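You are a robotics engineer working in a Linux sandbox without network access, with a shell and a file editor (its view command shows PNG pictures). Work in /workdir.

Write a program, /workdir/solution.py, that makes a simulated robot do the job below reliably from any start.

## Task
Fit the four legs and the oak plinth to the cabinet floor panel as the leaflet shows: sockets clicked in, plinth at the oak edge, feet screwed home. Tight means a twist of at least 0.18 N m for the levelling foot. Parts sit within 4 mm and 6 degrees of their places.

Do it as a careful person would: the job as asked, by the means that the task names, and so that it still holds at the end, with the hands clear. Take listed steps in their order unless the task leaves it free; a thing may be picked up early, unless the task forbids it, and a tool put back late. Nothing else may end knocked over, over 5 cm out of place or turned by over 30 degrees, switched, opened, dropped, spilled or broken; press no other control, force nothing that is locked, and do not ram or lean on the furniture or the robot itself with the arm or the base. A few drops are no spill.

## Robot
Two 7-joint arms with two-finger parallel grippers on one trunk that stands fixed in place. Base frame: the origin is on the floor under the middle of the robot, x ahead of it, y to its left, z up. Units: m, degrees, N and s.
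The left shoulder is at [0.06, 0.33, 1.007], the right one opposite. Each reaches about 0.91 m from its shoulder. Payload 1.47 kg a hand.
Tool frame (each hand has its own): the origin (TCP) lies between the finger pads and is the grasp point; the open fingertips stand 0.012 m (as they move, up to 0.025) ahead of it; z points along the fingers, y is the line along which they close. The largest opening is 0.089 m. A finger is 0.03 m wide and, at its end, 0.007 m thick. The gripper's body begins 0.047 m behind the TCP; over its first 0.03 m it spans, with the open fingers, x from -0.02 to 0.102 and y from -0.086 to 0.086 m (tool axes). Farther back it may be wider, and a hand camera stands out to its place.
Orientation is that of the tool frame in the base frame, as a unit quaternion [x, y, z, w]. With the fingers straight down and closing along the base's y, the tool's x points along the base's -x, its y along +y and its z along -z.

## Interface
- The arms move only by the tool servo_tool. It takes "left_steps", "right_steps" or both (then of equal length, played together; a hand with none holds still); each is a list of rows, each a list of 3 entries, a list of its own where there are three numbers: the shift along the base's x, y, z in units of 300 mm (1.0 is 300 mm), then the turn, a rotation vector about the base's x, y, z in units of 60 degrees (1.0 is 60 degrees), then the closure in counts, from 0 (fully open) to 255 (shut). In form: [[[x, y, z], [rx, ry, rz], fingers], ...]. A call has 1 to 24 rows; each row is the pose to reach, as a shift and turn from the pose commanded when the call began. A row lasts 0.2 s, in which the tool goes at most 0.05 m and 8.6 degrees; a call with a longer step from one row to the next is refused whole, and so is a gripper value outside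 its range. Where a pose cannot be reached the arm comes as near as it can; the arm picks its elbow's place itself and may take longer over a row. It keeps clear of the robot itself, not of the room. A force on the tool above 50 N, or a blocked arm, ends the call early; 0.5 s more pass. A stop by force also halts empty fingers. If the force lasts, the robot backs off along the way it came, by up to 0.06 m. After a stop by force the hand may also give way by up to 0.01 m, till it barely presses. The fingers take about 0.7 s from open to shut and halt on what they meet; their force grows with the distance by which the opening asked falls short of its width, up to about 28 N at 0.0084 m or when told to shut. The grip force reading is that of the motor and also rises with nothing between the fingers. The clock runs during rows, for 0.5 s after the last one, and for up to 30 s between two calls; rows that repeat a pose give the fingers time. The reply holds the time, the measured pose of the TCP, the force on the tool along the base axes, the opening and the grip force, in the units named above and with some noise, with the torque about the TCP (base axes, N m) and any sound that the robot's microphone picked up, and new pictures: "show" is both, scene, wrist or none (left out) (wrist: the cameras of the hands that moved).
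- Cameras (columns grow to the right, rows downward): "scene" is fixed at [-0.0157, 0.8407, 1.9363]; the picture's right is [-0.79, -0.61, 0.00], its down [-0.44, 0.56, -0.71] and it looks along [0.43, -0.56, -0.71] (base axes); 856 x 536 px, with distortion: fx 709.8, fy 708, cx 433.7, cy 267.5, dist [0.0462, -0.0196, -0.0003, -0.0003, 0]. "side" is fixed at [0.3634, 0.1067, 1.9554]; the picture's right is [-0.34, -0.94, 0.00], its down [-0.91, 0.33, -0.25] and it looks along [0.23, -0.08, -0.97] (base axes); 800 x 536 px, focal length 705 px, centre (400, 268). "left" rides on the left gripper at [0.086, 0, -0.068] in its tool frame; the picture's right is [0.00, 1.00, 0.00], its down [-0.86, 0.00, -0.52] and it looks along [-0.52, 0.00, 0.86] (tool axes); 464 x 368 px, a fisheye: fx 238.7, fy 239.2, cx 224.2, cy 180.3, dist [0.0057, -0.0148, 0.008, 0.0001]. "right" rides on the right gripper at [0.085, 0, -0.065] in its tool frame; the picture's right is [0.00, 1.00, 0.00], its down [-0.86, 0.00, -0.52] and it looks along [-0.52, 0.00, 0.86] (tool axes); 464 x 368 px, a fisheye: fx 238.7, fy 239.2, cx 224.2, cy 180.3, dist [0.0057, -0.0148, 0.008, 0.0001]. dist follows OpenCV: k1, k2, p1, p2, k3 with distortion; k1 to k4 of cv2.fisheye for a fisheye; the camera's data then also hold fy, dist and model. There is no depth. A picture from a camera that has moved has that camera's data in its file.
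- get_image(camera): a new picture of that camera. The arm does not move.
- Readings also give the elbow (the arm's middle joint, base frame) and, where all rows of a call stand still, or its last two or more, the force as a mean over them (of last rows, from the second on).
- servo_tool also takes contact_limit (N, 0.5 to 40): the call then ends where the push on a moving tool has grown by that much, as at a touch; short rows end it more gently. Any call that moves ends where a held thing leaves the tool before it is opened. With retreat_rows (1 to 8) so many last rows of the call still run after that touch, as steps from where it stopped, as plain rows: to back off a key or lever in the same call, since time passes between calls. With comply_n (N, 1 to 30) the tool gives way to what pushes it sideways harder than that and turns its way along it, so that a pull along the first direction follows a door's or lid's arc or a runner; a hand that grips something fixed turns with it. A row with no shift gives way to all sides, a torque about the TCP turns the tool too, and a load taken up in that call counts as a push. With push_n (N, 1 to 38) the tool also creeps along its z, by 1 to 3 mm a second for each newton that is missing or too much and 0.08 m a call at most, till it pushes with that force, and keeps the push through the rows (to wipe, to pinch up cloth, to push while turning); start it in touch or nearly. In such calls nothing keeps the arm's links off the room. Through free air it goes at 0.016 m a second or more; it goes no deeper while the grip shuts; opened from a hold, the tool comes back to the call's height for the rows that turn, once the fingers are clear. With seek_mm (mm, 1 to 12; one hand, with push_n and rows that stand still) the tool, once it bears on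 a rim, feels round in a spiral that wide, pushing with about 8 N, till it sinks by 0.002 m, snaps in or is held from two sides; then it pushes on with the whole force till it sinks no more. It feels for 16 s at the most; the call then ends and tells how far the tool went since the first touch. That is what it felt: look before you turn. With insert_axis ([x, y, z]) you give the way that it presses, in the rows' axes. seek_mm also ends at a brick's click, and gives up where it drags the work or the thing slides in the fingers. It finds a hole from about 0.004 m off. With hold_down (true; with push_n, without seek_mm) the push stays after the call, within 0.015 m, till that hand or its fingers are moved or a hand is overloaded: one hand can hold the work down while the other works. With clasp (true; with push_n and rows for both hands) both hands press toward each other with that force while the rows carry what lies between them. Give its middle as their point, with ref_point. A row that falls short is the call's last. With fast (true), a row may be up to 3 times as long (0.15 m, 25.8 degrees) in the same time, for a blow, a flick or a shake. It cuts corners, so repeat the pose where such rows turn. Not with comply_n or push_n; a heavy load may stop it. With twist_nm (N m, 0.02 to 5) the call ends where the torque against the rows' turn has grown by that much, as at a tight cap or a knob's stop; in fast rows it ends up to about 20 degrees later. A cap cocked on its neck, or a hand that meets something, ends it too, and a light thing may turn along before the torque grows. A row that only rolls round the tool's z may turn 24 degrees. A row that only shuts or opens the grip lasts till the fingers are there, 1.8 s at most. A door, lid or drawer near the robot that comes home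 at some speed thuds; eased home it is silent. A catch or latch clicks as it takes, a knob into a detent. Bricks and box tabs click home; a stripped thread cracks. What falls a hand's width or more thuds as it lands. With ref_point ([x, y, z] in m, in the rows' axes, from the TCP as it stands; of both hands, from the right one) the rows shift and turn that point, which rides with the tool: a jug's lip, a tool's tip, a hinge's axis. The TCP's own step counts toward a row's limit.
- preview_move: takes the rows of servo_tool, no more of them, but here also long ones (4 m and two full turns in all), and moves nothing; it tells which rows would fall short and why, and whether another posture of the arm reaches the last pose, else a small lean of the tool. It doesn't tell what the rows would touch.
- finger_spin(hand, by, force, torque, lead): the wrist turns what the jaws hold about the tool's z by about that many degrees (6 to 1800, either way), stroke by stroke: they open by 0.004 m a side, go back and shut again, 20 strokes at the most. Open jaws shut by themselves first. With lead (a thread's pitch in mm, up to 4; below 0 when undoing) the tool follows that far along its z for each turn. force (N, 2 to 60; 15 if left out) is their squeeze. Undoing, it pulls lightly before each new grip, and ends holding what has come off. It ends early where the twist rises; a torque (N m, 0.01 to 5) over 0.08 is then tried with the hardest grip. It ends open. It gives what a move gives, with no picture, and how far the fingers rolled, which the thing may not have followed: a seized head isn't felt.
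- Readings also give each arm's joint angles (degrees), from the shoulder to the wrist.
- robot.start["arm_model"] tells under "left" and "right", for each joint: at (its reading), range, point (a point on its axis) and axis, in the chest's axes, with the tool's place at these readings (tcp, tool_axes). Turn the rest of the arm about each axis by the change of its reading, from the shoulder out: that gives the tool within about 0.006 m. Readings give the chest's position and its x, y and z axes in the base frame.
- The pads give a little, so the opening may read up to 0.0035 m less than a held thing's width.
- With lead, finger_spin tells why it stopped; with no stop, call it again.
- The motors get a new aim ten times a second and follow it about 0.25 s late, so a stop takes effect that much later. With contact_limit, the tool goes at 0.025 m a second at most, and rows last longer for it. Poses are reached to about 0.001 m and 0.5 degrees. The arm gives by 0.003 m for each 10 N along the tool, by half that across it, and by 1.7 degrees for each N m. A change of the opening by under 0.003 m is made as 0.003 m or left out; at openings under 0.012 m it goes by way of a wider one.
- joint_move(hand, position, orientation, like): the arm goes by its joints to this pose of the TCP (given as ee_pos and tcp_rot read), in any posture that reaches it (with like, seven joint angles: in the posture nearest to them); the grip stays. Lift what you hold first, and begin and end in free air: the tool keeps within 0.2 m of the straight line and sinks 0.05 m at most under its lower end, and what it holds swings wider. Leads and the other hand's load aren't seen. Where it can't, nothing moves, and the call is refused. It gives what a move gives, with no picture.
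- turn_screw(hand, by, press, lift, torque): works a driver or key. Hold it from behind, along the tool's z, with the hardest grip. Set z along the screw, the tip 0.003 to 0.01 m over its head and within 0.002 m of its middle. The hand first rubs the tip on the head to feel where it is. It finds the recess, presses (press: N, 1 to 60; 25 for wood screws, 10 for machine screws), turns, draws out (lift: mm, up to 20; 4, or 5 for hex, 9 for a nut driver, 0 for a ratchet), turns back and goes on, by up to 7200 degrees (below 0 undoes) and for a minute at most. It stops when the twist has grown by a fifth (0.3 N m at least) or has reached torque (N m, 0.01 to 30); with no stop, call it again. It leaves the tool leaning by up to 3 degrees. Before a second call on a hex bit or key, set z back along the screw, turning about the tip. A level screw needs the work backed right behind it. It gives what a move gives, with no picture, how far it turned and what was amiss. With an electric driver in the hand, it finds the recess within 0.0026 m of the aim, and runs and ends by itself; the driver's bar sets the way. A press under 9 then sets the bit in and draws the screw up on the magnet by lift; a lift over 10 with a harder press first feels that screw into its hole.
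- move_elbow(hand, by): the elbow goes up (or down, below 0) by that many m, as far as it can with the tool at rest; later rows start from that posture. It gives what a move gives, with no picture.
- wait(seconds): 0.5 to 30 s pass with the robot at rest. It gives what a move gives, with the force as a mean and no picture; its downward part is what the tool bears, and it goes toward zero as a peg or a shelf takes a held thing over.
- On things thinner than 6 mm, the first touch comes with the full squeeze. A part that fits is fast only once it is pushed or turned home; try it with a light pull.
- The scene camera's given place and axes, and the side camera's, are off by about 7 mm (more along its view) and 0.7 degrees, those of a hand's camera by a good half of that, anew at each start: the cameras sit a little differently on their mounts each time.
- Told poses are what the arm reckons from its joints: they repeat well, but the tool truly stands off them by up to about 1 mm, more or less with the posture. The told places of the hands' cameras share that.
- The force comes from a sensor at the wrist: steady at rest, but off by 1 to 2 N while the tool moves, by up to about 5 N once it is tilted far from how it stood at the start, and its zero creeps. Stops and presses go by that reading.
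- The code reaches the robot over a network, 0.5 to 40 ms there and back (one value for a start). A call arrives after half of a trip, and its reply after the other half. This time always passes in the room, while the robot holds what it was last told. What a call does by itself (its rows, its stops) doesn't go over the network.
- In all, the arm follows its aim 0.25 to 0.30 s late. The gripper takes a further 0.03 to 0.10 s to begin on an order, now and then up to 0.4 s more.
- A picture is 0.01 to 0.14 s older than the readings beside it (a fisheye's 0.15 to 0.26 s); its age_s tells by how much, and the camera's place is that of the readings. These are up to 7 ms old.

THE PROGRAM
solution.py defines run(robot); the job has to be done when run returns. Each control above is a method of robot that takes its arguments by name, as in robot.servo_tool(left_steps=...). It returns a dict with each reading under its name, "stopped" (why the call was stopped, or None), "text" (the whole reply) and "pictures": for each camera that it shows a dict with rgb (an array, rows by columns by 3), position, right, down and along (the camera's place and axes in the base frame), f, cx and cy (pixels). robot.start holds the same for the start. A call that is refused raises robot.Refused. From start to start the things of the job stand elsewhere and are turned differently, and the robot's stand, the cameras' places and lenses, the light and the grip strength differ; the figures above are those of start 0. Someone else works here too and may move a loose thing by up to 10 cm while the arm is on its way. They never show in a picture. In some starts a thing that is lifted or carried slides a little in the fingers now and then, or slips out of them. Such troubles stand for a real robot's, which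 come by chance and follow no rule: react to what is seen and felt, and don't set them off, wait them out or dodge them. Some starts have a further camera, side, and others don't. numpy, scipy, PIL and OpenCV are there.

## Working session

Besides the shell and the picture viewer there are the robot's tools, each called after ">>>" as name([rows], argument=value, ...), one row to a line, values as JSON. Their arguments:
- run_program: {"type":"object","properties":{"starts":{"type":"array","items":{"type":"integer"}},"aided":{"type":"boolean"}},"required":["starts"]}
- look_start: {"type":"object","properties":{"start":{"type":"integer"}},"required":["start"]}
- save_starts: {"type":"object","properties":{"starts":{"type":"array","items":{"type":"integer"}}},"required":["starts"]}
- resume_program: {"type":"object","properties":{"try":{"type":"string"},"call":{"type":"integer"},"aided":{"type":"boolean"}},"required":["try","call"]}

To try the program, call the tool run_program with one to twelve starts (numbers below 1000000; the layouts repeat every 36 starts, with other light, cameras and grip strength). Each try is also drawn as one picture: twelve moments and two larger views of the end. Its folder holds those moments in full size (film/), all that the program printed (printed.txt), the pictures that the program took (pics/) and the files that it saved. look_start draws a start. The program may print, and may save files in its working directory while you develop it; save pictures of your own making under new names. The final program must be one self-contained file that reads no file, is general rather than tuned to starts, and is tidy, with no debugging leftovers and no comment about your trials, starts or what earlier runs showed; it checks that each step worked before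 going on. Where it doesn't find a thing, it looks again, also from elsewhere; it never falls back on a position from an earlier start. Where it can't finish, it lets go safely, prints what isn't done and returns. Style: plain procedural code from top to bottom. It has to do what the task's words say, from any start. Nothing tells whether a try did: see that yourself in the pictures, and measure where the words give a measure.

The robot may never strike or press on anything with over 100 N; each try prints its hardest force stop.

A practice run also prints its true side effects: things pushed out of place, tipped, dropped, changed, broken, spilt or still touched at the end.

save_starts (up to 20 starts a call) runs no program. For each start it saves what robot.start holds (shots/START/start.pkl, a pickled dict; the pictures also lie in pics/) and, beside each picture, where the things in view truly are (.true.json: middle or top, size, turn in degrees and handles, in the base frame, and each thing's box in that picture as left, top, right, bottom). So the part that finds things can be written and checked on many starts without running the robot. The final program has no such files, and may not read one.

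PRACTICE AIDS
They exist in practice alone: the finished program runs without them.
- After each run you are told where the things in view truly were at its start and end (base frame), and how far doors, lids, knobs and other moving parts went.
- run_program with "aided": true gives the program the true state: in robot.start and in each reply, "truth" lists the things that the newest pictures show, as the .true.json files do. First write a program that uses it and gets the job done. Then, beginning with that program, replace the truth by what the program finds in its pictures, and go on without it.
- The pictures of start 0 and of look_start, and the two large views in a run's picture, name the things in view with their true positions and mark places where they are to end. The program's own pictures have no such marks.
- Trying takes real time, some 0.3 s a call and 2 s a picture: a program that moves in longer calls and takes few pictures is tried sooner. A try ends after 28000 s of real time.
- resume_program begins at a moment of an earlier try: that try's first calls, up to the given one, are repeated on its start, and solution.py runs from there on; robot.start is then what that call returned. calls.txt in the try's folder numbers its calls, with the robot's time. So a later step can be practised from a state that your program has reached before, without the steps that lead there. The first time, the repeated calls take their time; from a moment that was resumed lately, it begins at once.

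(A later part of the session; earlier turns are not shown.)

```bash
cd /workdir && cat dev/p3c_fallen.py dev/p3b_looking.py
```

```text
# ---------------------------------------------------------------- reading pictures of parts that lie anyhow

def edge_nearness(view):
    """For eight directions: how near each pixel is to an edge that runs that way."""
    if "nearness" not in view:
        colour = np.log(ndimage.gaussian_filter(view["rgb"] / state["white"][view["hand"]], (0.9, 0.9, 0)) + 15.0)
        colour = colour + 2.0 * (colour - colour.mean(2, keepdims=True))
        down, right = np.gradient(colour, axis=(0, 1))
        slopes = np.array([np.linalg.norm(np.cos(a) * down - np.sin(a) * right, axis=2) for a in np.arange(8) * np.pi / 8])
        slopes = np.maximum(slopes - np.roll(slopes, 4, axis=0), 0.0).astype(np.float32)
        view["nearness"] = np.mean([[cv2.dilate(slope / (slope + 0.04), np.ones((size, size))) for slope in slopes]
                                    for size in (1, 3, 7, 15)], axis=0)
    return view["nearness"]


def note_grey(view):
    """A tube is as pale as the panel, but darker."""
    maps, panel = tones(view), paint(view, lumps(state["panel"]))[1::3, 1::3]
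    white = np.median(np.r_[maps["white edge"][panel > 0], 0.1])
    maps["grey"] = maps["pale"] * ramp(maps["white edge"] * cv2.dilate(panel, np.ones((3, 3))) / white, 0.92, 0.76)


def ridges(kind):
    """Points along the edges of a part's hull, from its middle, with each edge's direction and its two faces' normals."""
    if kind == "plinth":
        corners, step = box_corners(-BOARD_HALF, BOARD_HALF), 0.025
    else:
        corners, step = np.vstack([circle(r, z - MIDDLE[kind], count=16)[1:] for r, *ends in SHAPES[kind] for z in ends]), 0.010
    hull, rows = ConvexHull(corners), []
    for face, neighbours in enumerate(hull.neighbors):
        for k, other in enumerate(neighbours):
            normals = hull.equations[[face, other], :3]
            if face < other and normals[0] @ normals[1] < 0.999:
                a, b = corners[np.delete(hull.simplices[face], k)]
                pieces = max(round(np.linalg.norm(b - a) / step), 1)
                rows += [[a + (b - a) * (n + 0.5) / pieces, unit(b - a), *normals] for n in range(pieces)]
    return np.moveaxis(rows, 1, 0)


def innards(kind):
    """Points within a part, from its middle."""
    if kind == "plinth":
        return np.array([[0.0, y, z] for y in (-0.135, -0.055, 0.0, 0.055, 0.135) for z in (-0.028, 0.0, 0.028)])
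    return np.vstack([circle(0.7 * r, z - MIDDLE[kind], count=4)[1:]
                      for r, a, b in SHAPES[kind] for z in np.arange(a + 0.003, b, 0.012)])


def pick(image, pixels, *layer):
    columns, rows = np.moveaxis(np.clip(np.round(pixels).astype(int), 0, np.array(image.shape[:-3:-1]) - 1), -1, 0)
    return image[(*layer, rows, columns)]


def likeness(kind, model, pictures, middles, axes):
    """How well each of many poses of a part agrees with the pictures' edges and tones; 1 at best."""
    (points, directions, left, right), inner = model
    on_edge, edge_weight, in_tone, tone_weight = np.zeros((4, len(middles)))
    for view, trust in pictures:
        sight = np.einsum("nji,nj->ni", axes, view["position"] - middles)[:, None] - points
        faces_seen = sum(np.einsum("nmi,mi->nm", sight, normals) > 0 for normals in (left, right))
        which, ridge = np.nonzero(faces_seen > 0 if kind == "plinth" else faces_seen == 1)
        pieces = np.array([points[ridge], points[ridge] + 0.002 * directions[ridge]])
        pixels, onward = project(view, np.einsum("nij,knj->kni", axes[which], pieces) + middles[which])
        way = np.round(np.arctan2(*(onward - pixels).T[::-1]) * 8 / np.pi).astype(int) % 8
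        weights = pick(trust, pixels) / np.bincount(which)[which]
        on_edge += np.bincount(which, weights * pick(edge_nearness(view), pixels, way))
        edge_weight += np.bincount(which, weights)
        pixels = project(view, np.einsum("nij,mj->nmi", axes, inner) + middles[:, None])
        in_tone += (pick(trust, pixels) * pick(tones(view)[TONE[kind]], pixels)).mean(1)
        tone_weight += pick(trust, pixels).mean(1)
    return on_edge / (edge_weight + 0.1) + 0.5 * (in_tone / (tone_weight + 0.1) - 1.0)


def unrest(kind, points, middles, axes):
    """What speaks against a part's resting in each of many poses: it is sunk in, afloat or off balance."""
    points = np.einsum("nij,mj->nmi", axes, points) + middles[:, None]
    supports = [state["panel"], *state["fixtures"].values()] if kind in SHAPES else [state["panel"]]
    gaps = [distance_to(item, points.reshape(-1, 3)).reshape(points.shape[:2]) for item in supports]
    gap = np.min([points[..., 2] - state["table"], *gaps], axis=(0, 2))
    if kind == "plinth":
        return 0.15 * ramp(-gap, 0.003, 0.008)
    leans = np.degrees(np.arccos(np.clip(axes[:, 2, 2:], -1, 1)))
    return 0.08 * ramp(np.abs(gap), 0.002, 0.008) + 0.04 * ramp(np.abs(leans - RESTING_LEANS[kind]).min(1), 2.0, 12.0)


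def right_way_round(plinth, pictures):
    """The board looks the same four ways round; the rings tell which it is."""
    def rings_seen(item):
        board, rings = lumps(item)[:12], lumps(item)[12:]
        total = -1000.0 * (lean_of(item) > 115 or np.vstack(rings)[:, 2].min() < state["table"] - 0.015)
        for view, trust in pictures:
            hidden = paint(view, board) * (to_local(item, view["position"])[0] < 0)
            total += ((tones(view)["black"] - 0.4) * trust)[(paint(view, rings) > hidden)[1::3, 1::3]].sum()
        return total

    flips = [plinth["axes"] * signs for signs in ((1, 1, 1), (1, -1, -1), (-1, 1, -1), (-1, -1, 1))]
    return max((lying("plinth", middle_of(plinth), axes) for axes in flips), key=rings_seen)


def fit_anyhow(kind, views, near, spread, known):
    """The pose, within some way of a place, in which a part agrees best with the pictures, and how well it does.

    Many random poses are improved by random steps, and the worst of them are given up round by round."""
    model, random = (ridges(kind), innards(kind)), np.random.default_rng(len(views))
    pictures = [(view, np.pad(cover(view, known)[4:-3:3, 4:-3:3] == 0, 1) * (0.35 / np.linalg.norm(view["position"] - near)) ** 2)
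                for view in views]
    many, stride = (3000, [0.008, 0.008, 0.008, 5, 3, 15]) if kind == "plinth" else (600, [0.008, 0.008, 0.008, 20, 0, 15])

    def poses(values):
        """From x, y, the gap under the part, its turn, pitch and lean."""
        axes = Rotation.from_euler("ZXY", values[:, 3:], degrees=True).as_matrix()
        depth = (axes[:, 2] @ model[0][0].T).min(1)
        return np.column_stack([values[:, :2], state["table"] - 0.003 + np.abs(values[:, 2]) - depth]), axes

    def rate(values):
        astray = np.maximum(np.abs(values[:, :2] - near[:2]).max(1) - spread, 0.0)
        return likeness(kind, model, pictures, *poses(values)) - unrest(kind, model[0][0], *poses(values)) - 2.0 * astray

    values = random.uniform(-1, 1, (8 * many, 6)) * [spread, spread, near[2] - state["table"] + 0.01, 180, stride[4], 180]
    values[:, :2] += near[:2]
    scores = np.concatenate([rate(batch) for batch in np.split(values, 8)])
    for kept in np.geomspace(many / 6, 2, 25).astype(int):
        values = values[np.argsort(-scores)[:kept]]
        steps = random.normal(size=(min(many // kept, 150), kept, 6)) * stride
        steps *= np.linspace(0, 1, len(steps))[:, None, None] * (random.random(steps.shape) < 0.6)
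        tried = rate((values + steps).reshape(-1, 6)).reshape(-1, kept)
        values, scores = values + steps[tried.argmax(0), np.arange(kept)], tried.max(0)
    (middle,), (axes,) = poses(values[[scores.argmax()]])
    part = lying(kind, middle, axes)
    if kind == "plinth":
        return right_way_round(part, pictures), scores.max()
    return lying(kind, middle, np.eye(3)) if lean_of(part) < 12 else part, scores.max()


def search_anyhow(kind, views, known):
    """Poses in which a part may lie, best first, each with how well it agrees with the pictures."""
    for view in views:
        note_grey(view)
    if kind == "plinth":
        near = state["last at"].get(kind, state["panel"]["place"])
        return [fit_anyhow(kind, views, np.r_[near[:2], state["table"] + 0.05], 0.2 if kind in state["last at"] else 0.5, known)]
    places = []
    for height in (0.016, 0.036, 0.10):
        peaks = search(views, TONE[kind], state["table"] + height, circle(0.008, 0, count=8), circle(0.055, 0, count=12), known)
        places += [peak for peak in peaks if all(np.linalg.norm(peak - place) > 0.035 for place in places)][:4]
    return sorted((fit_anyhow(kind, views, place, 0.03, known) for place in places), key=lambda fit: -fit[1])
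# ---------------------------------------------------------------- looking

def load_of(hand):
    """The part in a hand, where it is now."""
    part = state["held"][hand]
    if part:
        position, axes = pose(hand)
        return thing(part["kind"], position + axes @ part["in hand"]["place"], axes @ part["in hand"]["axes"])
    return None


def take_picture(hand):
    state["last"] = state["robot"].wait(seconds=0.5)
    reply = state["robot"].get_image(camera=hand)
    view = dict(reply["pictures"][hand], hand=hand, tool=pose(hand), opening=reading(hand, "grip_width"), load=load_of(hand))
    keep(view, reply)  # DEV
    return view


def look_for_panel(view):
    panel, good, share = refine(state["panel"], [view], state["loose"], (12.0, 6.0, 3.0, 2.0))
    report("panel", panel, good, share)  # DEV
    if good < 50 or share < 0.8:
        raise Trouble("the panel is not seen where it was")
    state["panel"] = panel


def look_for_part(hand, part):
    """Make sure that a loose part is still under the hand, and note just where."""
    others = [p for p in state["loose"] if p is not part] + fitted_parts()
    found, good, share = refine(part, [take_picture(hand)], others)
    report("part", found, good, share)  # DEV
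    if good < 20 or share < 0.62 or np.linalg.norm(found["place"] - part["place"]) > 0.006:
        state["doubted"].append(part["place"])
        raise Trouble(f"the {part['kind']} is not seen where it was")
    part.update(found)


def look_over_table(lookouts):
    views = []
    for hand in HANDS:
        park(OTHER[hand])
        for ahead, aside, swing, tilt in lookouts:
            place = shoulder(hand) + [ahead, aside * SIDE[hand], 0.0]
            cross(hand, stance_at(place, 0.5 * bearing(hand, place) + swing * SIDE[hand], tilt), 0.088)
            views.append(take_picture(hand))
    return views


def look_round(hand, point):
    """Pictures of a place from three sides."""
    views = []
    park(OTHER[hand])
    for swing, tilt, distance in ((-55, 46, 0.33), (0, 14, 0.30), (55, 46, 0.33)):
        stance = stance_at(point, bearing(hand, point) + swing * SIDE[hand], tilt)
        sight = np.array([0.086, 0.0, -0.068]) + distance * np.array([-0.52, 0.0, 0.86])
        cross(hand, within_reach(hand, shifted(stance, -axes_of(stance) @ sight)), 0.088)
        views.append(take_picture(hand))
    return views


def look_closer(point):
    """Pictures of a place from above and, aslant, from either side."""
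    views = []
    for ahead, aside, tilt in ((-0.10, 0.19, 46), (0.02, 0.0, 10), (-0.10, -0.19, 46)):
        place = np.array([max(point[0] + ahead, shoulder("left")[0] + 0.42), point[1] + aside, state["table"] + 0.20])
        hand = "left" if place[1] > 0 else "right"
        stance = within_reach(hand, stance_at(place, np.clip(heading(point - place), -70, 70) if aside else bearing(hand, place), tilt))
        park(OTHER[hand])
        if can_visit(hand, stance):
            cross(hand, stance, 0.088)
            views.append(take_picture(hand))
            note_grey(views[-1])
    return views


def set_up_cameras(views):
    """Find the table's height and put the cameras' colours and mounts right, with the panel as the gauge."""
    state["white"] = {hand: whitest([v for v in views if v["hand"] == hand]) for hand in HANDS}
    state["mount"] = {hand: np.zeros(6) for hand in HANDS}
    panel = search_panel(views, shoulder("left")[2] - np.arange(0.19, 0.34, 0.02))
    state["panel"], good, share = refine(panel, views, [], (10.0, 6.0, 4.0, 3.0), height=True)
    report("first", state["panel"], good, share)  # DEV
    if good < 100:
        return False
    for hand in HANDS[::-1]:
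        views += look_round(hand, state["panel"]["place"])
    return fit_mounts(views) > 0.85


def find_panel(views):
    guesses = (state["panel"], search_panel(views, [state["panel"]["place"][2]]))
    panel, good, share = max((refine(g, views, [], (10.0, 6.0, 3.0, 2.0)) for g in guesses), key=lambda fit: fit[1])
    report("panel", panel, good, share)  # DEV
    if good > 100 and share > 0.7:
        state["panel"] = panel
    return state["panel"] is panel


def missing(kind):
    return WANTED[kind] - count(kind) - sum(part["kind"] == kind for part in state["loose"])


def find_parts(views):
    """Note the loose parts that stand on the table, in their tray or stand, or unfastened in a seat."""
    state["loose"] = []
    for kind in ("plinth", "socket", "foot", "tube"):
        known = fitted_parts() + state["loose"]
        if not missing(kind):
            continue
        hidden = known + [state["panel"]]
        guesses = search_plinth(views, hidden) if kind == "plinth" else search_round(views, kind, hidden)
        rivals = [] if kind == "plinth" else guesses[:missing(kind)]
        if kind in state["last at"]:
            guesses = [] if kind == "plinth" else guesses + [seat_of(kind, leg) for leg in free_legs(kind)]
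        fits = [refine(guess, views, known + [g for g in rivals if g is not guess]) for guess in guesses]
        for part, good, share in sorted(fits, key=lambda fit: -fit[2]):
            report("loose", part, good, share)  # DEV
            apart = all(np.linalg.norm((p["place"] - part["place"])[:2]) > 0.028 for p in state["loose"])
            trusted = all(np.linalg.norm(place - part["place"]) > 0.01 for place in state["doubted"])
            if good >= 40 and share > (0.42 if kind == "plinth" else 0.75) and apart and trusted and missing(kind):
                state["loose"].append(part)


def find_stray(kind, views):
    """Look for a part that may lie anyhow, and make sure of it from close by; returns whether one was found."""
    known = fitted_parts() + state["loose"]
    for guess, score in search_anyhow(kind, views, known)[:2]:
        report("guess", guess, 0, score)  # DEV
        if score > 0.55:
            part, score = fit_anyhow(kind, look_closer(middle_of(guess)) + views, middle_of(guess), 0.03, known)
            report("stray", part, 0, score)  # DEV
            if score > (0.55 if kind == "tube" and lean_of(part) == 0 else 0.65):
                state["loose"].append(dict(part, stray=True))
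                return True
    return False


def note_fixtures():
    """The sockets' tray and the plinth's stand lie under those parts as they are first seen, and the table under all."""
    fixtures, table = state["fixtures"], state["table"]
    sockets = np.array([p["place"] for p in state["loose"] if p["kind"] == "socket"])
    if len(sockets) == WANTED["socket"]:
        half = [*(np.ptp(sockets[:, :2], axis=0) / 2 + 0.037), TRAY_HEIGHT]
        fixtures.setdefault("tray", dict(thing("tray", [*sockets.mean(0)[:2], table]), half=half))
    for plinth in [p for p in state["loose"] if p["kind"] == "plinth" and "stray" not in p]:
        for name, y, half in (("stand", 0.0, [0.022, 0.125, STAND_HEIGHT]), ("left slot", 0.116, [0.022, 0.009, 0.028]),
                              ("right slot", -0.116, [0.022, 0.009, 0.028])):
            fixtures.setdefault(name, dict(thing(name, to_world(plinth, [0, y, -STAND_HEIGHT]), plinth["axes"]), half=half))
    state.setdefault("table top", Delaunay(np.vstack([cloud for item in state["loose"] + [state["panel"]] for cloud in lumps(item)])[:, :2]))


def survey():
    """Find the panel and the loose parts; what doesn't show is looked for from elsewhere."""
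    views = []
    for attempt, lookouts in enumerate(LOOKOUTS):
        views += look_over_table(lookouts)
        state["cameras set"] = state["cameras set"] or set_up_cameras(views)
        panel_seen = state["cameras set"] and find_panel(views)
        if not panel_seen:
            continue
        find_parts(views)
        for kind in ("plinth", "socket", "foot", "tube") if attempt or state["last at"] else ():
            while missing(kind) and find_stray(kind, views):
                pass
        if not any(missing(kind) for kind in WANTED):
            break
    if not panel_seen:
        raise Trouble("the panel is not to be seen")
    note_fixtures()
```

```bash
cd /workdir && cat dev/x_drop.py dev/x_data.py; echo ------; cat tmp/vis.py; echo -----; cat tmp/planall.py; cat tmp/sub.py
```

```text
DEV.update(drop_in=None, rng=np.random.default_rng())
plain_play = play


def play(rows, **options):
    """Development only: let the held part go after so many rows of its carry."""
    for hand in rows:
        part = state["held"][hand]
        if part and DEV["drop_in"] is not None:
            if len(rows[hand]) <= DEV["drop_in"] and not options:
                DEV["drop_in"] -= len(rows[hand])
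                continue
            k, DEV["drop_in"] = DEV["drop_in"], None
            some = rows[hand] if not options else still_rows(hand, 1)
            some = (some + some[-1:] * 2)[:min(k + 2, 24)]
            some = [[a, b, closure(GRIP_WIDTH[part["kind"]] + 0.012) if i >= len(some) - 2 else c] for i, (a, b, c) in enumerate(some)]
            plain_play({hand: some})
            log("LET FALL", part["kind"], here(hand))
            plain_play({hand: still_rows(hand, 1)})
            state["held"][hand] = None
            raise Trouble("the part slipped (test)")
    return plain_play(rows, **options)


def truths():
    r = state["robot"].get_image(camera="scene")
    DEV["calls"] += 1
    return r["truth"]


def run(robot):
    state.update({"robot": robot, "last": robot.start, "hand points": {}, "fingers": dict.fromkeys(HANDS, 0),
                  "held": dict.fromkeys(HANDS), "fitted": [], "loose": [], "fixtures": {}, "snapped": False,
                  "cameras set": False})
    state["table"] = shoulder("left")[2] - TRAVEL_HEIGHT - 0.03
    for hand in sorted(HANDS, key=lambda h: -SIDE[h] * reading(h, "ee_pos")[1]):
        unfold(hand)
    survey()
    try:
        r = robot.preview_move(right_steps=rows_for("right", [stance_at([0.7, -0.43, 0.9], 0, 0, -50), stance_at([0.7, -0.43, 0.79], 0, 0, -50), stance_at([1.1, -0.43, 0.79], 0, 0, -50)]))
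        log("PREVIEW", {k: v for k, v in r.items() if k not in ("pictures", "truth")})
        r = robot.preview_move(right_steps=rows_for("right", [stance_at([0.7, -0.43, 0.9], 0, 0, -50), stance_at([0.7, -0.43, 0.79], 0, 0, -50)]))
        log("PREVIEW", r["text"])
    except Exception as e:
        log("PREVIEW failed", repr(e))
    for kind, n in (("plinth", 1), ("socket", 2), ("tube", 3), ("foot", 2)):
        for k in range(n):
            try:
                plan = plan_carry(kind)
                if not plan:
                    continue
                part, leg, hand, grasp, place = plan
                before = [np.array(t["centre"]) for t in truths() if NAMES.get(t["name"]) == kind]
                DEV["drop_in"] = int(DEV["rng"].integers(3, 15 if kind == "plinth" else 20))
                log("PLAN", kind, leg, hand, grasp, place, DEV["drop_in"])
                try:
                    take(hand, part, grasp)
                    bring(hand, kind, leg, place)
                    feel(hand, place)
                except Trouble as t:
                    log("TROUBLE", t)
                    state["loose"] = [p for p in state["loose"] if p is not part]
                back_off()
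                now = truths()
                new = [t for t in now if NAMES.get(t["name"]) == kind and all(np.linalg.norm(t["centre"] - b) > 0.003 for b in before)]
                log("FELL", kind, part["place"], [(t["centre"], t["yaw"], t["tilt"]) for t in new])
                state["loose"] = [p for p in state["loose"] if not any(NAMES.get(t["name"]) == p["kind"] and t["tilt"] > 5 and np.linalg.norm((t["centre"] - p["place"])[:2]) < 0.03 for t in now)]
                for t in new[:1]:
                    c = np.array(t["centre"])
                    if c[2] > 0.7:
                        look_round("left" if c[1] > 0 else "right", c)
            except (Trouble, robot.Refused) as t:
                log("TROUBLE", t)
        look_over_table(((0.53, 0.06, 0, 33), (0.53, -0.20, 0, 22)))
------
import sys,pickle,time,types,json,glob,os
os.chdir('/workdir')
for f in ('p1_geometry','p2_motion','p3a_pictures','p3c_fallen','p3b_looking','p4_steps'): exec(compile(open('dev/%s.py'%f).read(),f,'exec'))
np.set_printoptions(precision=4,suppress=True,linewidth=200)
ST=pickle.load(open('shots/0/start.pkl','rb'))
NAMES = {"leg socket": "socket", "leg tube": "tube", "levelling foot": "foot"}
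HALF = {"socket": 0.020, "tube": 0.0465, "foot": 0.017}
def reset():
    state.clear(); state.update({'robot':types.SimpleNamespace(start=ST),'last':ST,'hand points':{},'fitted':[],'fixtures':{},'loose':[],'white':{},'mount':dict.fromkeys(HANDS,np.zeros(6))})
def loadview(f):
    p=pickle.load(open(f,'rb')); p['file']=f
    p['tool']=(np.array(p['tcp']),Rotation.from_quat(p['quat']).as_matrix()); p['opening']=p['width']
    if 'load' not in p:
        p['load']=None; part=p['world']['held'][p['hand']]
        if part:
            p['load']=thing(part['kind'],p['tool'][0]-UP*GRIP_HEIGHT[part['kind']],turn_about(UP,heading(p['tool'][1][:,1])+180))
    return p
def true_things(views):
    out=[]
    for v in views:
        for t in v['truth']:
            c=np.array(t['centre'])
            if 'panel' in t['name']: it=thing('panel',c+UP*.009,turn_about(UP,wrap(2*(t['yaw']+90))/2))
            elif t['name'] in NAMES: it=thing(NAMES[t['name']],c-UP*HALF[NAMES[t['name']]])
            elif 'plinth' in t['name']:
                ax=turn_about(UP,t['yaw']+90); it=thing('plinth',c-UP*.04-0.028*ax[:,0],ax)
            else: continue
            if not any(o['kind']==it['kind'] and np.linalg.norm(o['place']-it['place'])<.01 for o in out): out.append(it)
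    return out
def err(it,T):
    c=[t for t in T if t['kind']==it['kind']]
    if not c: return np.full(4,999.)
    t=min(c,key=lambda t:np.linalg.norm(t['place']-it['place']))
    return np.r_[1000*(it['place']-t['place']),wrap(heading(it['axes'][:,0])-heading(t['axes'][:,0]))]
def fmt(e): return '['+' '.join('%5.1f'%x for x in e)+']'
def overlay(view,items,others,k=3,reach=3.0,mask=True):
    im=cv2.resize((255*(view['rgb']/255.)**0.7).astype(np.uint8),None,fx=k,fy=k,interpolation=cv2.INTER_CUBIC)
    for it in items:
        oth=[o for o in others if o is not it and o['kind']!='panel']
        pts,n,px,ok=find_edges(view,it,oth,reach)
        for u,w,o in zip(project(view,to_world(it,pts)),px,ok):
            cv2.circle(im,tuple(np.round((u+.5)*k-.5).astype(int).tolist()),1,(255,0,0) if o else (0,0,255),-1)
            if o: cv2.circle(im,tuple(np.round((w+.5)*k-.5).astype(int).tolist()),1,(0,255,0),-1)
    if mask:
        m=cv2.resize(cover(view,[]),im.shape[1::-1],interpolation=cv2.INTER_NEAREST); im[(m>0)&(cv2.erode(m,np.ones((3,3)))==0)]=(255,255,0)
    return im
def save(f,im): cv2.imwrite('/workdir/tmp/'+f,im[...,::-1])
def startup(d,quiet=False):
    reset(); V=[loadview(f) for f in sorted(glob.glob(d+'/v_*.pkl'))]
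    n=max(i for i,v in enumerate(V) if v['tag']=='cal')+1; S=[v for v in V[:n] if v['tag']=='survey']; T=true_things(V[:n]); t0=time.time()
    for v in (S[1:3] if len(S)==4 else []): pass
    for h in HANDS: state['white'][h]=whitest([v for v in S if v['hand']==h])
    p=search_panel(S,1.007-np.arange(0.15,0.36,0.02)); e0=err(p,T); t1=time.time()
    p,g,sh=refine(p,S,[],(10.,6.,4.,3.),True); e1=err(p,T); state['panel']=p; t2=time.time()
    q=fit_mounts(V[:n])
    for v in V: v.pop('own',None)
    if not quiet: print(d[-12:],fmt(e0),fmt(e1),g,'%.2f'%sh,fmt(err(state['panel'],T)),'%.2f'%q,*[fmt(np.r_[1000*m[:3],np.degrees(m[3:])]) for m in state['mount'].values()],'%.1f %.1f %.1f'%(t1-t0,t2-t1,time.time()-t2))
    return V,n,S,T
log=lambda *a:None
report=lambda *a:None
def adopt(v):
    """take over the world as the program had it at this picture"""
    reset(); w=v['world']
    state.update({k:w[k] for k in ('panel','loose','fitted','table','mount','white')})
def late(d,tag='survey'):
    V=[loadview(f) for f in sorted(glob.glob(d+'/v_*.pkl'))]
    return V
P=dict(d0=0.04,sizes=(1,3,7,15),unseen=0.4,tone=0.5,strategy='rand1bin',iter=(80,150),pop=(20,80),mut=(0.4,0.9),cr=0.9,tol=0.01,seed=1)
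def draw(view,items,k=2,crop=None):
    im=cv2.resize((255*(view['rgb']/255.)**0.7).astype(np.uint8),None,fx=k,fy=k,interpolation=cv2.INTER_CUBIC)
    for it in items:
        m=cv2.resize(paint(view,lumps(it)),im.shape[1::-1],interpolation=cv2.INTER_NEAREST); im[(m>0)&(cv2.erode(m,np.ones((3,3)))==0)]=(255,0,0)
    if crop is not None:
        u=project(view,np.array(crop[0]))*k; im=cv2.getRectSubPix(im,(crop[1],crop[1]),tuple(map(float,u)))
    return im
def sheet(f,ims,cols):
    ims=list(ims)
    while len(ims)%cols: ims.append(0*ims[0])
    save(f,np.vstack([np.hstack(ims[i:i+cols]) for i in range(0,len(ims),cols)]))
def tilt_of(it): return np.degrees(np.arccos(np.clip(it['axes'][2,2],-1,1)))
def centre_of(it): return to_world(it,[0.028,0,0.04] if it['kind']=='plinth' else [0,0,HALF[it['kind']]])
def upright_true(views,but):
    out=[]
    for v in views:
        for t in v['truth']:
            if t['name'] in NAMES and t['tilt']<3 and np.linalg.norm(np.array(t['centre'])-but)>0.01:
                it=thing(NAMES[t['name']],np.array(t['centre'])-UP*HALF[NAMES[t['name']]])
                if not any(np.linalg.norm(o['place']-it['place'])<.01 for o in out): out.append(it)
    return out
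P.update(many=(600,3000),first=8,kids=6,rounds=25,mask=0.6)
P.update(float=0.08,lean=0.04)
def fixtures():
    state['fixtures']={'tray':dict(thing('tray',[0.725,0.24,state['table']]),half=[0.08,0.08,0.018]),'stand':dict(thing('stand',[0.715,-0.447,state['table']+0.008],turn_about(UP,90)),half=[0.022,0.125,0.020])}
def with_survey(pics,kind,c):
    d=os.path.dirname(pics[0]); S=[f for f in sorted(glob.glob(d+'/v_*survey.pkl')) if f>pics[-1]][:4]; S=[loadview(f) for f in S]
    if any(np.linalg.norm(np.array(t['centre'])-c)<0.0015 for v in S for t in v['truth'] if kind in t['name']): return S
    return []
P.update(k=0.1)
-----
from vis import *
log=lambda *a:None
for s in map(int,sys.argv[1:]) if sys.argv[1:] else range(36):
    reset(); state['table']=0.74
    T=[t for f in glob.glob(f'/workdir/shots/{s}/pics/*.true.json') for t in json.load(open(f))['things']]
    for t in true_things([{'truth':T}]):
        if t['kind']=='panel': state['panel']=t
        else: state['loose'].append(t)
    note_fixtures(); o='%2d '%s; t0=time.time()
    for kind,n in WANTED.items():
        for k in range(n):
            plan=None if kind=='plinth' else plan_carry(kind)
            if not plan:
                c=plan_slide(); state['panel']=moved_panel(c); o+=' S%s'%fmt([*(1000*(state['panel']['place'][:2]-WORK_PLACE)),panel_turn()]).replace('  ',' '); plan=plan_carry(kind)
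            if not plan: o+=' NONE'; break
            part,leg,h,g,pc=plan
            o+=' %d%s%02d/%02d'%(leg,h[0].upper(),g[4],1000*min(clearance(g,open_for(kind),obstacles(part)),clearance(pc,open_for(kind),obstacles(but_leg=leg))))
            state['loose']=[p for p in state['loose'] if p is not part]; state['fitted'].append((kind,leg))
    if 'NONE' in o or o.count('S')>1 or s<3 or 'S[ 0.0 0.0 0.0]' not in o.replace('-0.0',' 0.0').replace('  ',' '): print(o,'%.1fs'%(time.time()-t0))
def sub(path, a, b, n=1):
    path='/workdir/dev/'+{'g':'p1_geometry','m':'p2_motion','p':'p3a_pictures','l':'p3b_looking','s':'p4_steps','d':'p0_dev'}.get(path,path)+'.py'
    s=open(path).read()
    assert s.count(a)>=1, (path, a)
    if n==1: assert s.count(a)==1, (path, a, s.count(a))
    open(path,'w').write(s.replace(a,b))
```

View /workdir/start0/pics/000_side.png

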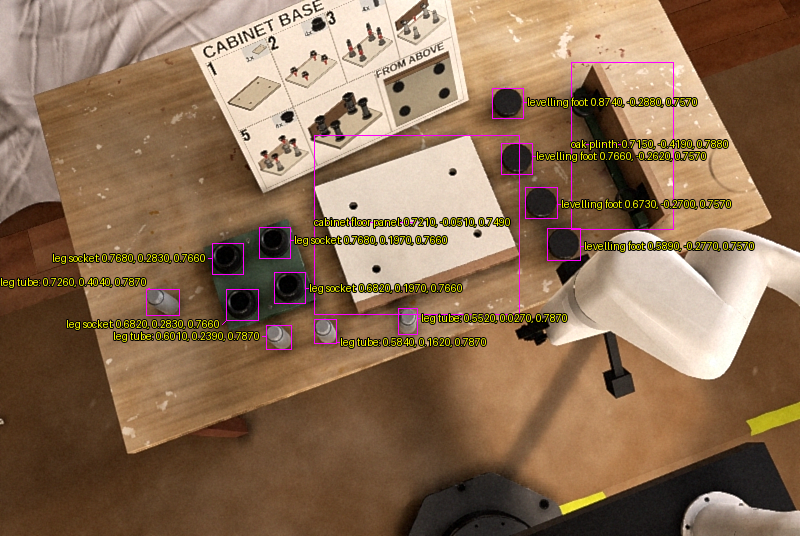

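```bash
cd /workdir && ls runs | tail -40 | tr '\n' ' '; echo; grep -h "FELL" runs/023_*/log.txt | cut -c1-200 | head -90
```

```text
016_start80 017_start5 017_start54 017_start65 017_start8 018_start100 018_start102 018_start104 018_start105 018_start106 018_start107 018_start108 018_start109 019_start104 020_start104 021_start104 022_start100 022_start104 022_start107 022_start110 022_start111 022_start112 022_start114 022_start115 022_start117 022_start118 022_start120 022_start54 023_start1 023_start103 023_start117 023_start2 023_start3 023_start4 023_start45 023_start6 023_start60 023_start7 023_start70 023_start80 
FELL plinth [ 0.7143 -0.4464  0.7473] [([0.577, -0.302, 0.778], -46.0, 89)]
FELL socket [0.6818 0.282  0.7453] [([0.6, 0.035, 0.767], -103.0, 0)]
FELL socket [0.6814 0.196  0.7453] []
FELL tube [0.5854 0.2861 0.7393] [([0.288, -0.006, 0.015], -83.0, 90)]
FELL tube [0.5444 0.2223 0.7393] [([0.606, 0.247, 0.763], 113.0, 80)]
FELL tube [0.6666 0.3736 0.7393] [([0.671, 0.297, 0.773], 175.0, 90)]
FELL foot [ 0.672  -0.2634  0.7393] []
FELL foot [ 0.5928 -0.2869  0.7393] []
FELL plinth [ 0.7141 -0.4455  0.7487] [([0.694, -0.309, 0.78], -28.0, 0)]
FELL socket [0.6814 0.2818 0.7467] [([0.606, 0.115, 0.765], 103.0, 104)]
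FELL socket [0.6815 0.196  0.7467] [([0.67, 0.123, 0.76], -42.0, 30)]
FELL tube [0.6399 0.3872 0.7407] [([0.61, 0.857, 0.015], 83.0, 90)]
FELL tube [0.58   0.2898 0.7407] []
FELL tube [0.5773 0.229  0.7407] [([-0.596, 0.518, 0.015], 76.0, 90), ([0.605, 0.261, 0.755], -28.0, 90)]
FELL foot [ 0.5579 -0.3117  0.7407] [([0.552, -0.326, 0.757], -98.0, 0)]
FELL foot [ 0.6603 -0.2791  0.7407] [([0.27, -0.416, 0.017], -74.0, 0), ([0.658, -0.255, 0.766], -96.0, 90), ([0.756, -0.297, 0.757], -73.0, 0)]
FELL plinth [ 0.7145 -0.4452  0.7477] [([0.711, -0.405, 0.767], 0.0, 53)]
FELL socket [0.6813 0.2826 0.7457] [([0.619, -0.002, 0.767], -124.0, 0)]
FELL socket [0.6813 0.1967 0.7457] []
FELL tube [0.5689 0.1287 0.7397] []
FELL tube [0.642  0.3723 0.7397] [([0.659, 0.022, 0.773], -163.0, 90)]
FELL tube [0.5765 0.2841 0.7397] [([0.414, 0.219, 0.015], -170.0, 90), ([0.862, 0.018, 0.755], -174.0, 90)]
FELL foot [ 0.5824 -0.3124  0.7397] [([0.522, -0.079, 0.017], -13.0, 180)]
FELL foot [ 0.7548 -0.3372  0.7397] []
FELL plinth [ 0.7141 -0.4459  0.7481] [([0.719, -0.282, 0.771], -34.0, 22)]
FELL socket [0.6817 0.2823 0.7461] [([0.681, 0.361, 0.76], -98.0, 30)]
FELL socket [0.6816 0.1962 0.7461] [([0.633, 0.028, 0.767], -108.0, 0)]
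FELL tube [0.632  0.3499 0.7401] [([0.693, 0.183, 0.015], 107.0, 90), ([0.564, 0.259, 0.755], 53.0, 90), ([0.847, 0.164, 0.015], 130.0, 90)]
FELL tube [0.5552 0.1319 0.7401] []
FELL tube [0.6012 0.2137 0.7401] []
FELL foot [ 0.6819 -0.2953  0.7401] [([0.53, -0.328, 0.763], -164.0, 67)]
FELL foot [ 0.7573 -0.3225  0.7401] [([0.774, -0.263, 0.763], 122.0, 67)]
FELL plinth [ 0.7151 -0.4468  0.7479] []
FELL socket [0.6813 0.2832 0.7459] [([0.752, 0.376, 0.76], 9.0, 0)]
FELL socket [0.6817 0.1967 0.7459] []
FELL tube [0.5588 0.1894 0.7399] [([-0.405, 0.138, 0.015], -140.0, 90)]
FELL tube [0.635  0.4028 0.7399] [([0.7, 0.412, 0.755], -82.0, 90)]
FELL tube [0.5979 0.1358 0.7399] [([0.615, 0.016, 0.805], -105.0, 0)]
FELL foot [ 0.6576 -0.3274  0.7399] [([0.614, 0.016, 0.862], -26.0, 0)]
FELL foot [ 0.7553 -0.3224  0.7399] [([0.752, -0.324, 0.757], -71.0, 0)]
FELL plinth [ 0.7146 -0.4469  0.7483] [([0.713, -0.405, 0.767], 0.0, 53)]
FELL socket [0.6832 0.2831 0.7463] []
FELL socket [0.6832 0.1969 0.7463] [([0.648, 0.028, 0.766], -107.0, 0)]
FELL tube [0.6872 0.3785 0.7403] [([0.665, 0.204, 0.805], -94.0, 0)]
FELL tube [0.5931 0.2281 0.7403] [([0.572, 0.194, 0.755], -127.0, 90), ([0.675, 0.098, 0.755], -99.0, 90)]
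FELL tube [0.5807 0.1401 0.7403] [([0.648, 0.027, 0.811], -115.0, 0)]
FELL foot [ 0.5743 -0.3365  0.7403] []
FELL foot [ 0.6584 -0.3125  0.7403] []
FELL plinth [ 0.7148 -0.4462  0.7484] [([0.716, -0.439, 0.808], 0.0, 29)]
FELL socket [0.6816 0.2827 0.7464] [([0.555, 0.498, 0.765], 127.0, 104)]
FELL socket [0.6813 0.1967 0.7464] []
FELL tube [0.5701 0.128  0.7404] [([0.659, -0.183, 0.805], -105.0, 0)]
FELL tube [0.5764 0.2839 0.7404] [([0.558, 0.157, 0.755], -119.0, 90)]
FELL tube [0.5868 0.1801 0.7404] [([1.196, 0.733, 0.015], -59.0, 90)]
FELL foot [ 0.7559 -0.338   0.7404] [([0.595, 0.009, 0.781], -66.0, 67)]
FELL foot [ 0.6597 -0.3303  0.7404] [([0.603, 0.123, 0.763], 29.0, 67), ([0.591, -0.055, 0.781], -173.0, 67)]
FELL plinth [ 0.7154 -0.4469  0.7479] [([0.704, -0.405, 0.806], 5.0, 0)]
FELL socket [0.6832 0.2818 0.7459] [([0.61, -0.031, 0.778], -123.0, 30)]
FELL socket [0.6835 0.1957 0.7459] [([0.638, 0.095, 0.765], 161.0, 104)]
FELL tube [0.5866 0.2864 0.7399] [([0.603, 0.163, 0.755], 15.0, 90), ([0.626, 0.244, 0.755], -169.0, 90)]
FELL tube [0.7166 0.3922 0.7399] [([0.704, 0.144, 0.755], 96.0, 90)]
FELL foot [ 0.5622 -0.3025  0.7399] [([0.092, -0.15, 0.063], 113.0, 180)]
FELL foot [ 0.6473 -0.32    0.7399] [([0.685, -0.327, 0.757], 81.0, 180)]
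FELL plinth [ 0.7145 -0.446   0.7479] [([0.631, -0.33, 0.779], -46.0, 89)]
FELL socket [0.6813 0.1969 0.7459] [([0.632, 0.03, 0.766], -107.0, 0)]
FELL socket [0.6815 0.2829 0.7459] [([0.633, 0.03, 0.794], -119.0, 0)]
FELL tube [0.5849 0.346  0.7399] [([0.634, 0.031, 0.839], -112.0, 0)]
FELL tube [0.5657 0.2855 0.7399] [([0.55, 0.158, 0.755], -132.0, 90), ([0.574, 0.221, 0.787], -78.0, 0), ([0.549, 0.447, 0.02], 103.0, 99)]
FELL tube [0.6058 0.143  0.7399] []
FELL foot [ 0.5888 -0.2903  0.7399] []
FELL foot [ 0.8448 -0.3328  0.7399] [([0.743, -0.095, 0.775], -100.0, 180)]
FELL plinth [ 0.7142 -0.4459  0.7491] [([0.685, -0.207, 0.787], -38.0, 32)]
FELL socket [0.6804 0.2825 0.7471] [([0.681, 0.203, 0.803], -129.0, 29)]
FELL socket [0.7663 0.1969 0.7471] [([0.93, 0.228, 0.76], -72.0, 30)]
FELL tube [0.5976 0.2979 0.7411] [([0.572, 0.337, 0.755], -145.0, 90)]
FELL tube [0.7042 0.3814 0.7411] [([0.675, 0.088, 0.755], 111.0, 90)]
FELL tube [0.5795 0.143  0.7411] [([0.64, 0.002, 0.805], -124.0, 0)]
FELL foot [ 0.5833 -0.3109  0.7411] [([0.465, -0.476, 0.017], -67.0, 180)]
FELL foot [ 0.6712 -0.293   0.7411] [([0.758, -0.335, 0.763], -103.0, 67)]
FELL plinth [ 0.7145 -0.4448  0.7482] [([0.756, -0.478, 0.77], 40.0, 61)]
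FELL socket [0.6826 0.2831 0.7462] []
FELL socket [0.6826 0.1971 0.7462] [([0.65, 0.02, 0.767], -108.0, 0)]
FELL tube [0.6535 0.3655 0.7402] [([0.595, -0.084, 0.773], -16.0, 90)]
FELL tube [0.5602 0.3029 0.7402] [([0.54, 0.058, 0.755], -94.0, 90), ([0.715, 0.124, 0.755], 55.0, 90)]
FELL tube [0.5897 0.1771 0.7402] [([0.634, 0.153, 0.755], -137.0, 90)]
FELL foot [ 0.5781 -0.3055  0.7402] [([0.691, -0.075, 0.775], 3.0, 180)]
FELL foot [ 0.677  -0.2708  0.7402] [([0.272, -0.033, 0.017], -42.0, 180)]
FELL plinth [ 0.7146 -0.446   0.7485] [([0.666, -0.392, 0.787], -16.0, 71)]
FELL socket [0.6829 0.2831 0.7465] [([0.653, -0.001, 0.767], -123.0, 0)]
FELL socket [0.6832 0.1971 0.7465] [([0.651, -0.009, 0.795], -94.0, 0)]
```

```bash
cd /workdir && cat tmp/slips.py; for d in runs/017_* runs/018_* runs/022_*; do grep -B1 -H "slipped" $d/log.txt | cut -c1-210 | sed 's#/log.txt##'; done | head -70
```

```text
import sys,re,glob
for d in sys.argv[1:]:
    L=open(d+'/log.txt').read().split('\n'); out=[]; bias=None
    for l in L:
        if l.startswith('SEEN panel') and 'err' in l and bias is None:
            bias=float(re.findall(r'[-\d.]+',l.split('err')[1])[2])
        if l.startswith('PLAN'): p=l.split(); out.append(p[1][0]+p[3][0].upper())
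        if l.startswith('INHAND'):
            v=[float(x) for x in re.findall(r'-?\d+\.?\d*',l)]; out[-1]+=' %.0f'%(v[2]+bias)+('t%d'%v[3] if v[3]>1 else '')
        if l.startswith('inserted'):
            v=[float(x) for x in re.findall(r'-?\d+\.\d*',l)]; out[-1]+='/%.0f'%(1000*v[2])
        if l.startswith('TROUBLE') and out: out[-1]+=' !'+('OUT' if 'slipped' in l else 'moved' if 'not seen' in l else 'x')
    print(d[5:],' | '.join(out))
runs/018_start100-  #223 t=358.5 R n=5 [0.7142 -0.4468 0.8870 -0.3 0.1] F [-0.2, 0.1, -0.5] Tz 0.0 w 0.0 g 22.7  STOP row 5 (right hand): the held thing left the tool ['stops so far: 1'] q 8 48 -32 66 2
runs/018_start100:TROUBLE the plinth slipped out of the right hand
runs/018_start104-  #236 t=366.8 R n=16 [0.7395 -0.3241 0.9595 0.6 -0.1] F [-0.1, 0.5, -0.5] Tz 0.0 w 0.0 g 22.5  STOP row 5 (right hand): the held thing left the tool  q 13 52 -29 45 22 87 -8
runs/018_start104:TROUBLE the foot slipped out of the right hand
--
runs/018_start104-  #291 t=441.4 R n=16 [0.5782 -0.1803 0.9603 13.9 -0.2] F [0.2, 0.5, -0.4] Tz -0.01 w 0.0 g 22.6  STOP row 8 (right hand): the held thing left the tool ['heard: thud'] q 27 14 -12 101 
runs/018_start104:TROUBLE the foot slipped out of the right hand
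--
runs/018_start104-  #348 t=520.2 R n=15 [0.6631 -0.3102 0.9605 2.2 0.2] F [0.5, 0.7, -0.4] Tz -0.01 w 0.0 g 17.0  STOP row 4 (right hand): the held thing left the tool ['heard: thud'] q 7 27 -7 82 3 71 
runs/018_start104:TROUBLE the foot slipped out of the right hand
runs/018_start107-  #222 t=346.6 R n=5 [0.7135 -0.4469 0.9015 -0.3 -0.2] F [-0.1, 0.8, 0.0] Tz 0.0 w 0.0 g 20.9  STOP row 5 (right hand): the held thing left the tool  q 10 48 -34 64 26 75 -22
runs/018_start107:TROUBLE the plinth slipped out of the right hand
runs/022_start104-  #223 t=348.7 R n=5 [0.7137 -0.4472 0.8882 -0.0 0.1] F [-0.3, 0.4, -0.1] Tz 0.0 w 0.0 g 20.1  STOP row 5 (right hand): the held thing left the tool  q 10 48 -34 66 26 73 -22
runs/022_start104:TROUBLE the plinth slipped out of the right hand
runs/022_start107-  #177 t=278.6 R n=15 [0.7236 -0.1851 0.9617 12.6 15.3] F [0.0, 1.7, 0.6] Tz -0.07 w 0.0 g 22.3  STOP row 14 (right hand): the held thing left the tool ['heard: thud'] q 36 34 -33 80 2
runs/022_start107:TROUBLE the tube slipped out of the right hand
runs/022_start115-  #231 t=380.4 R n=17 [0.7066 -0.4266 0.9608 -4.1 0.0] F [-0.2, 0.4, 0.3] Tz -0.01 w 0.0 g 20.2  STOP row 4 (right hand): the held thing left the tool ['heard: thud'] q 12 44 -36 61 24
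runs/022_start115:TROUBLE the plinth slipped out of the right hand
```

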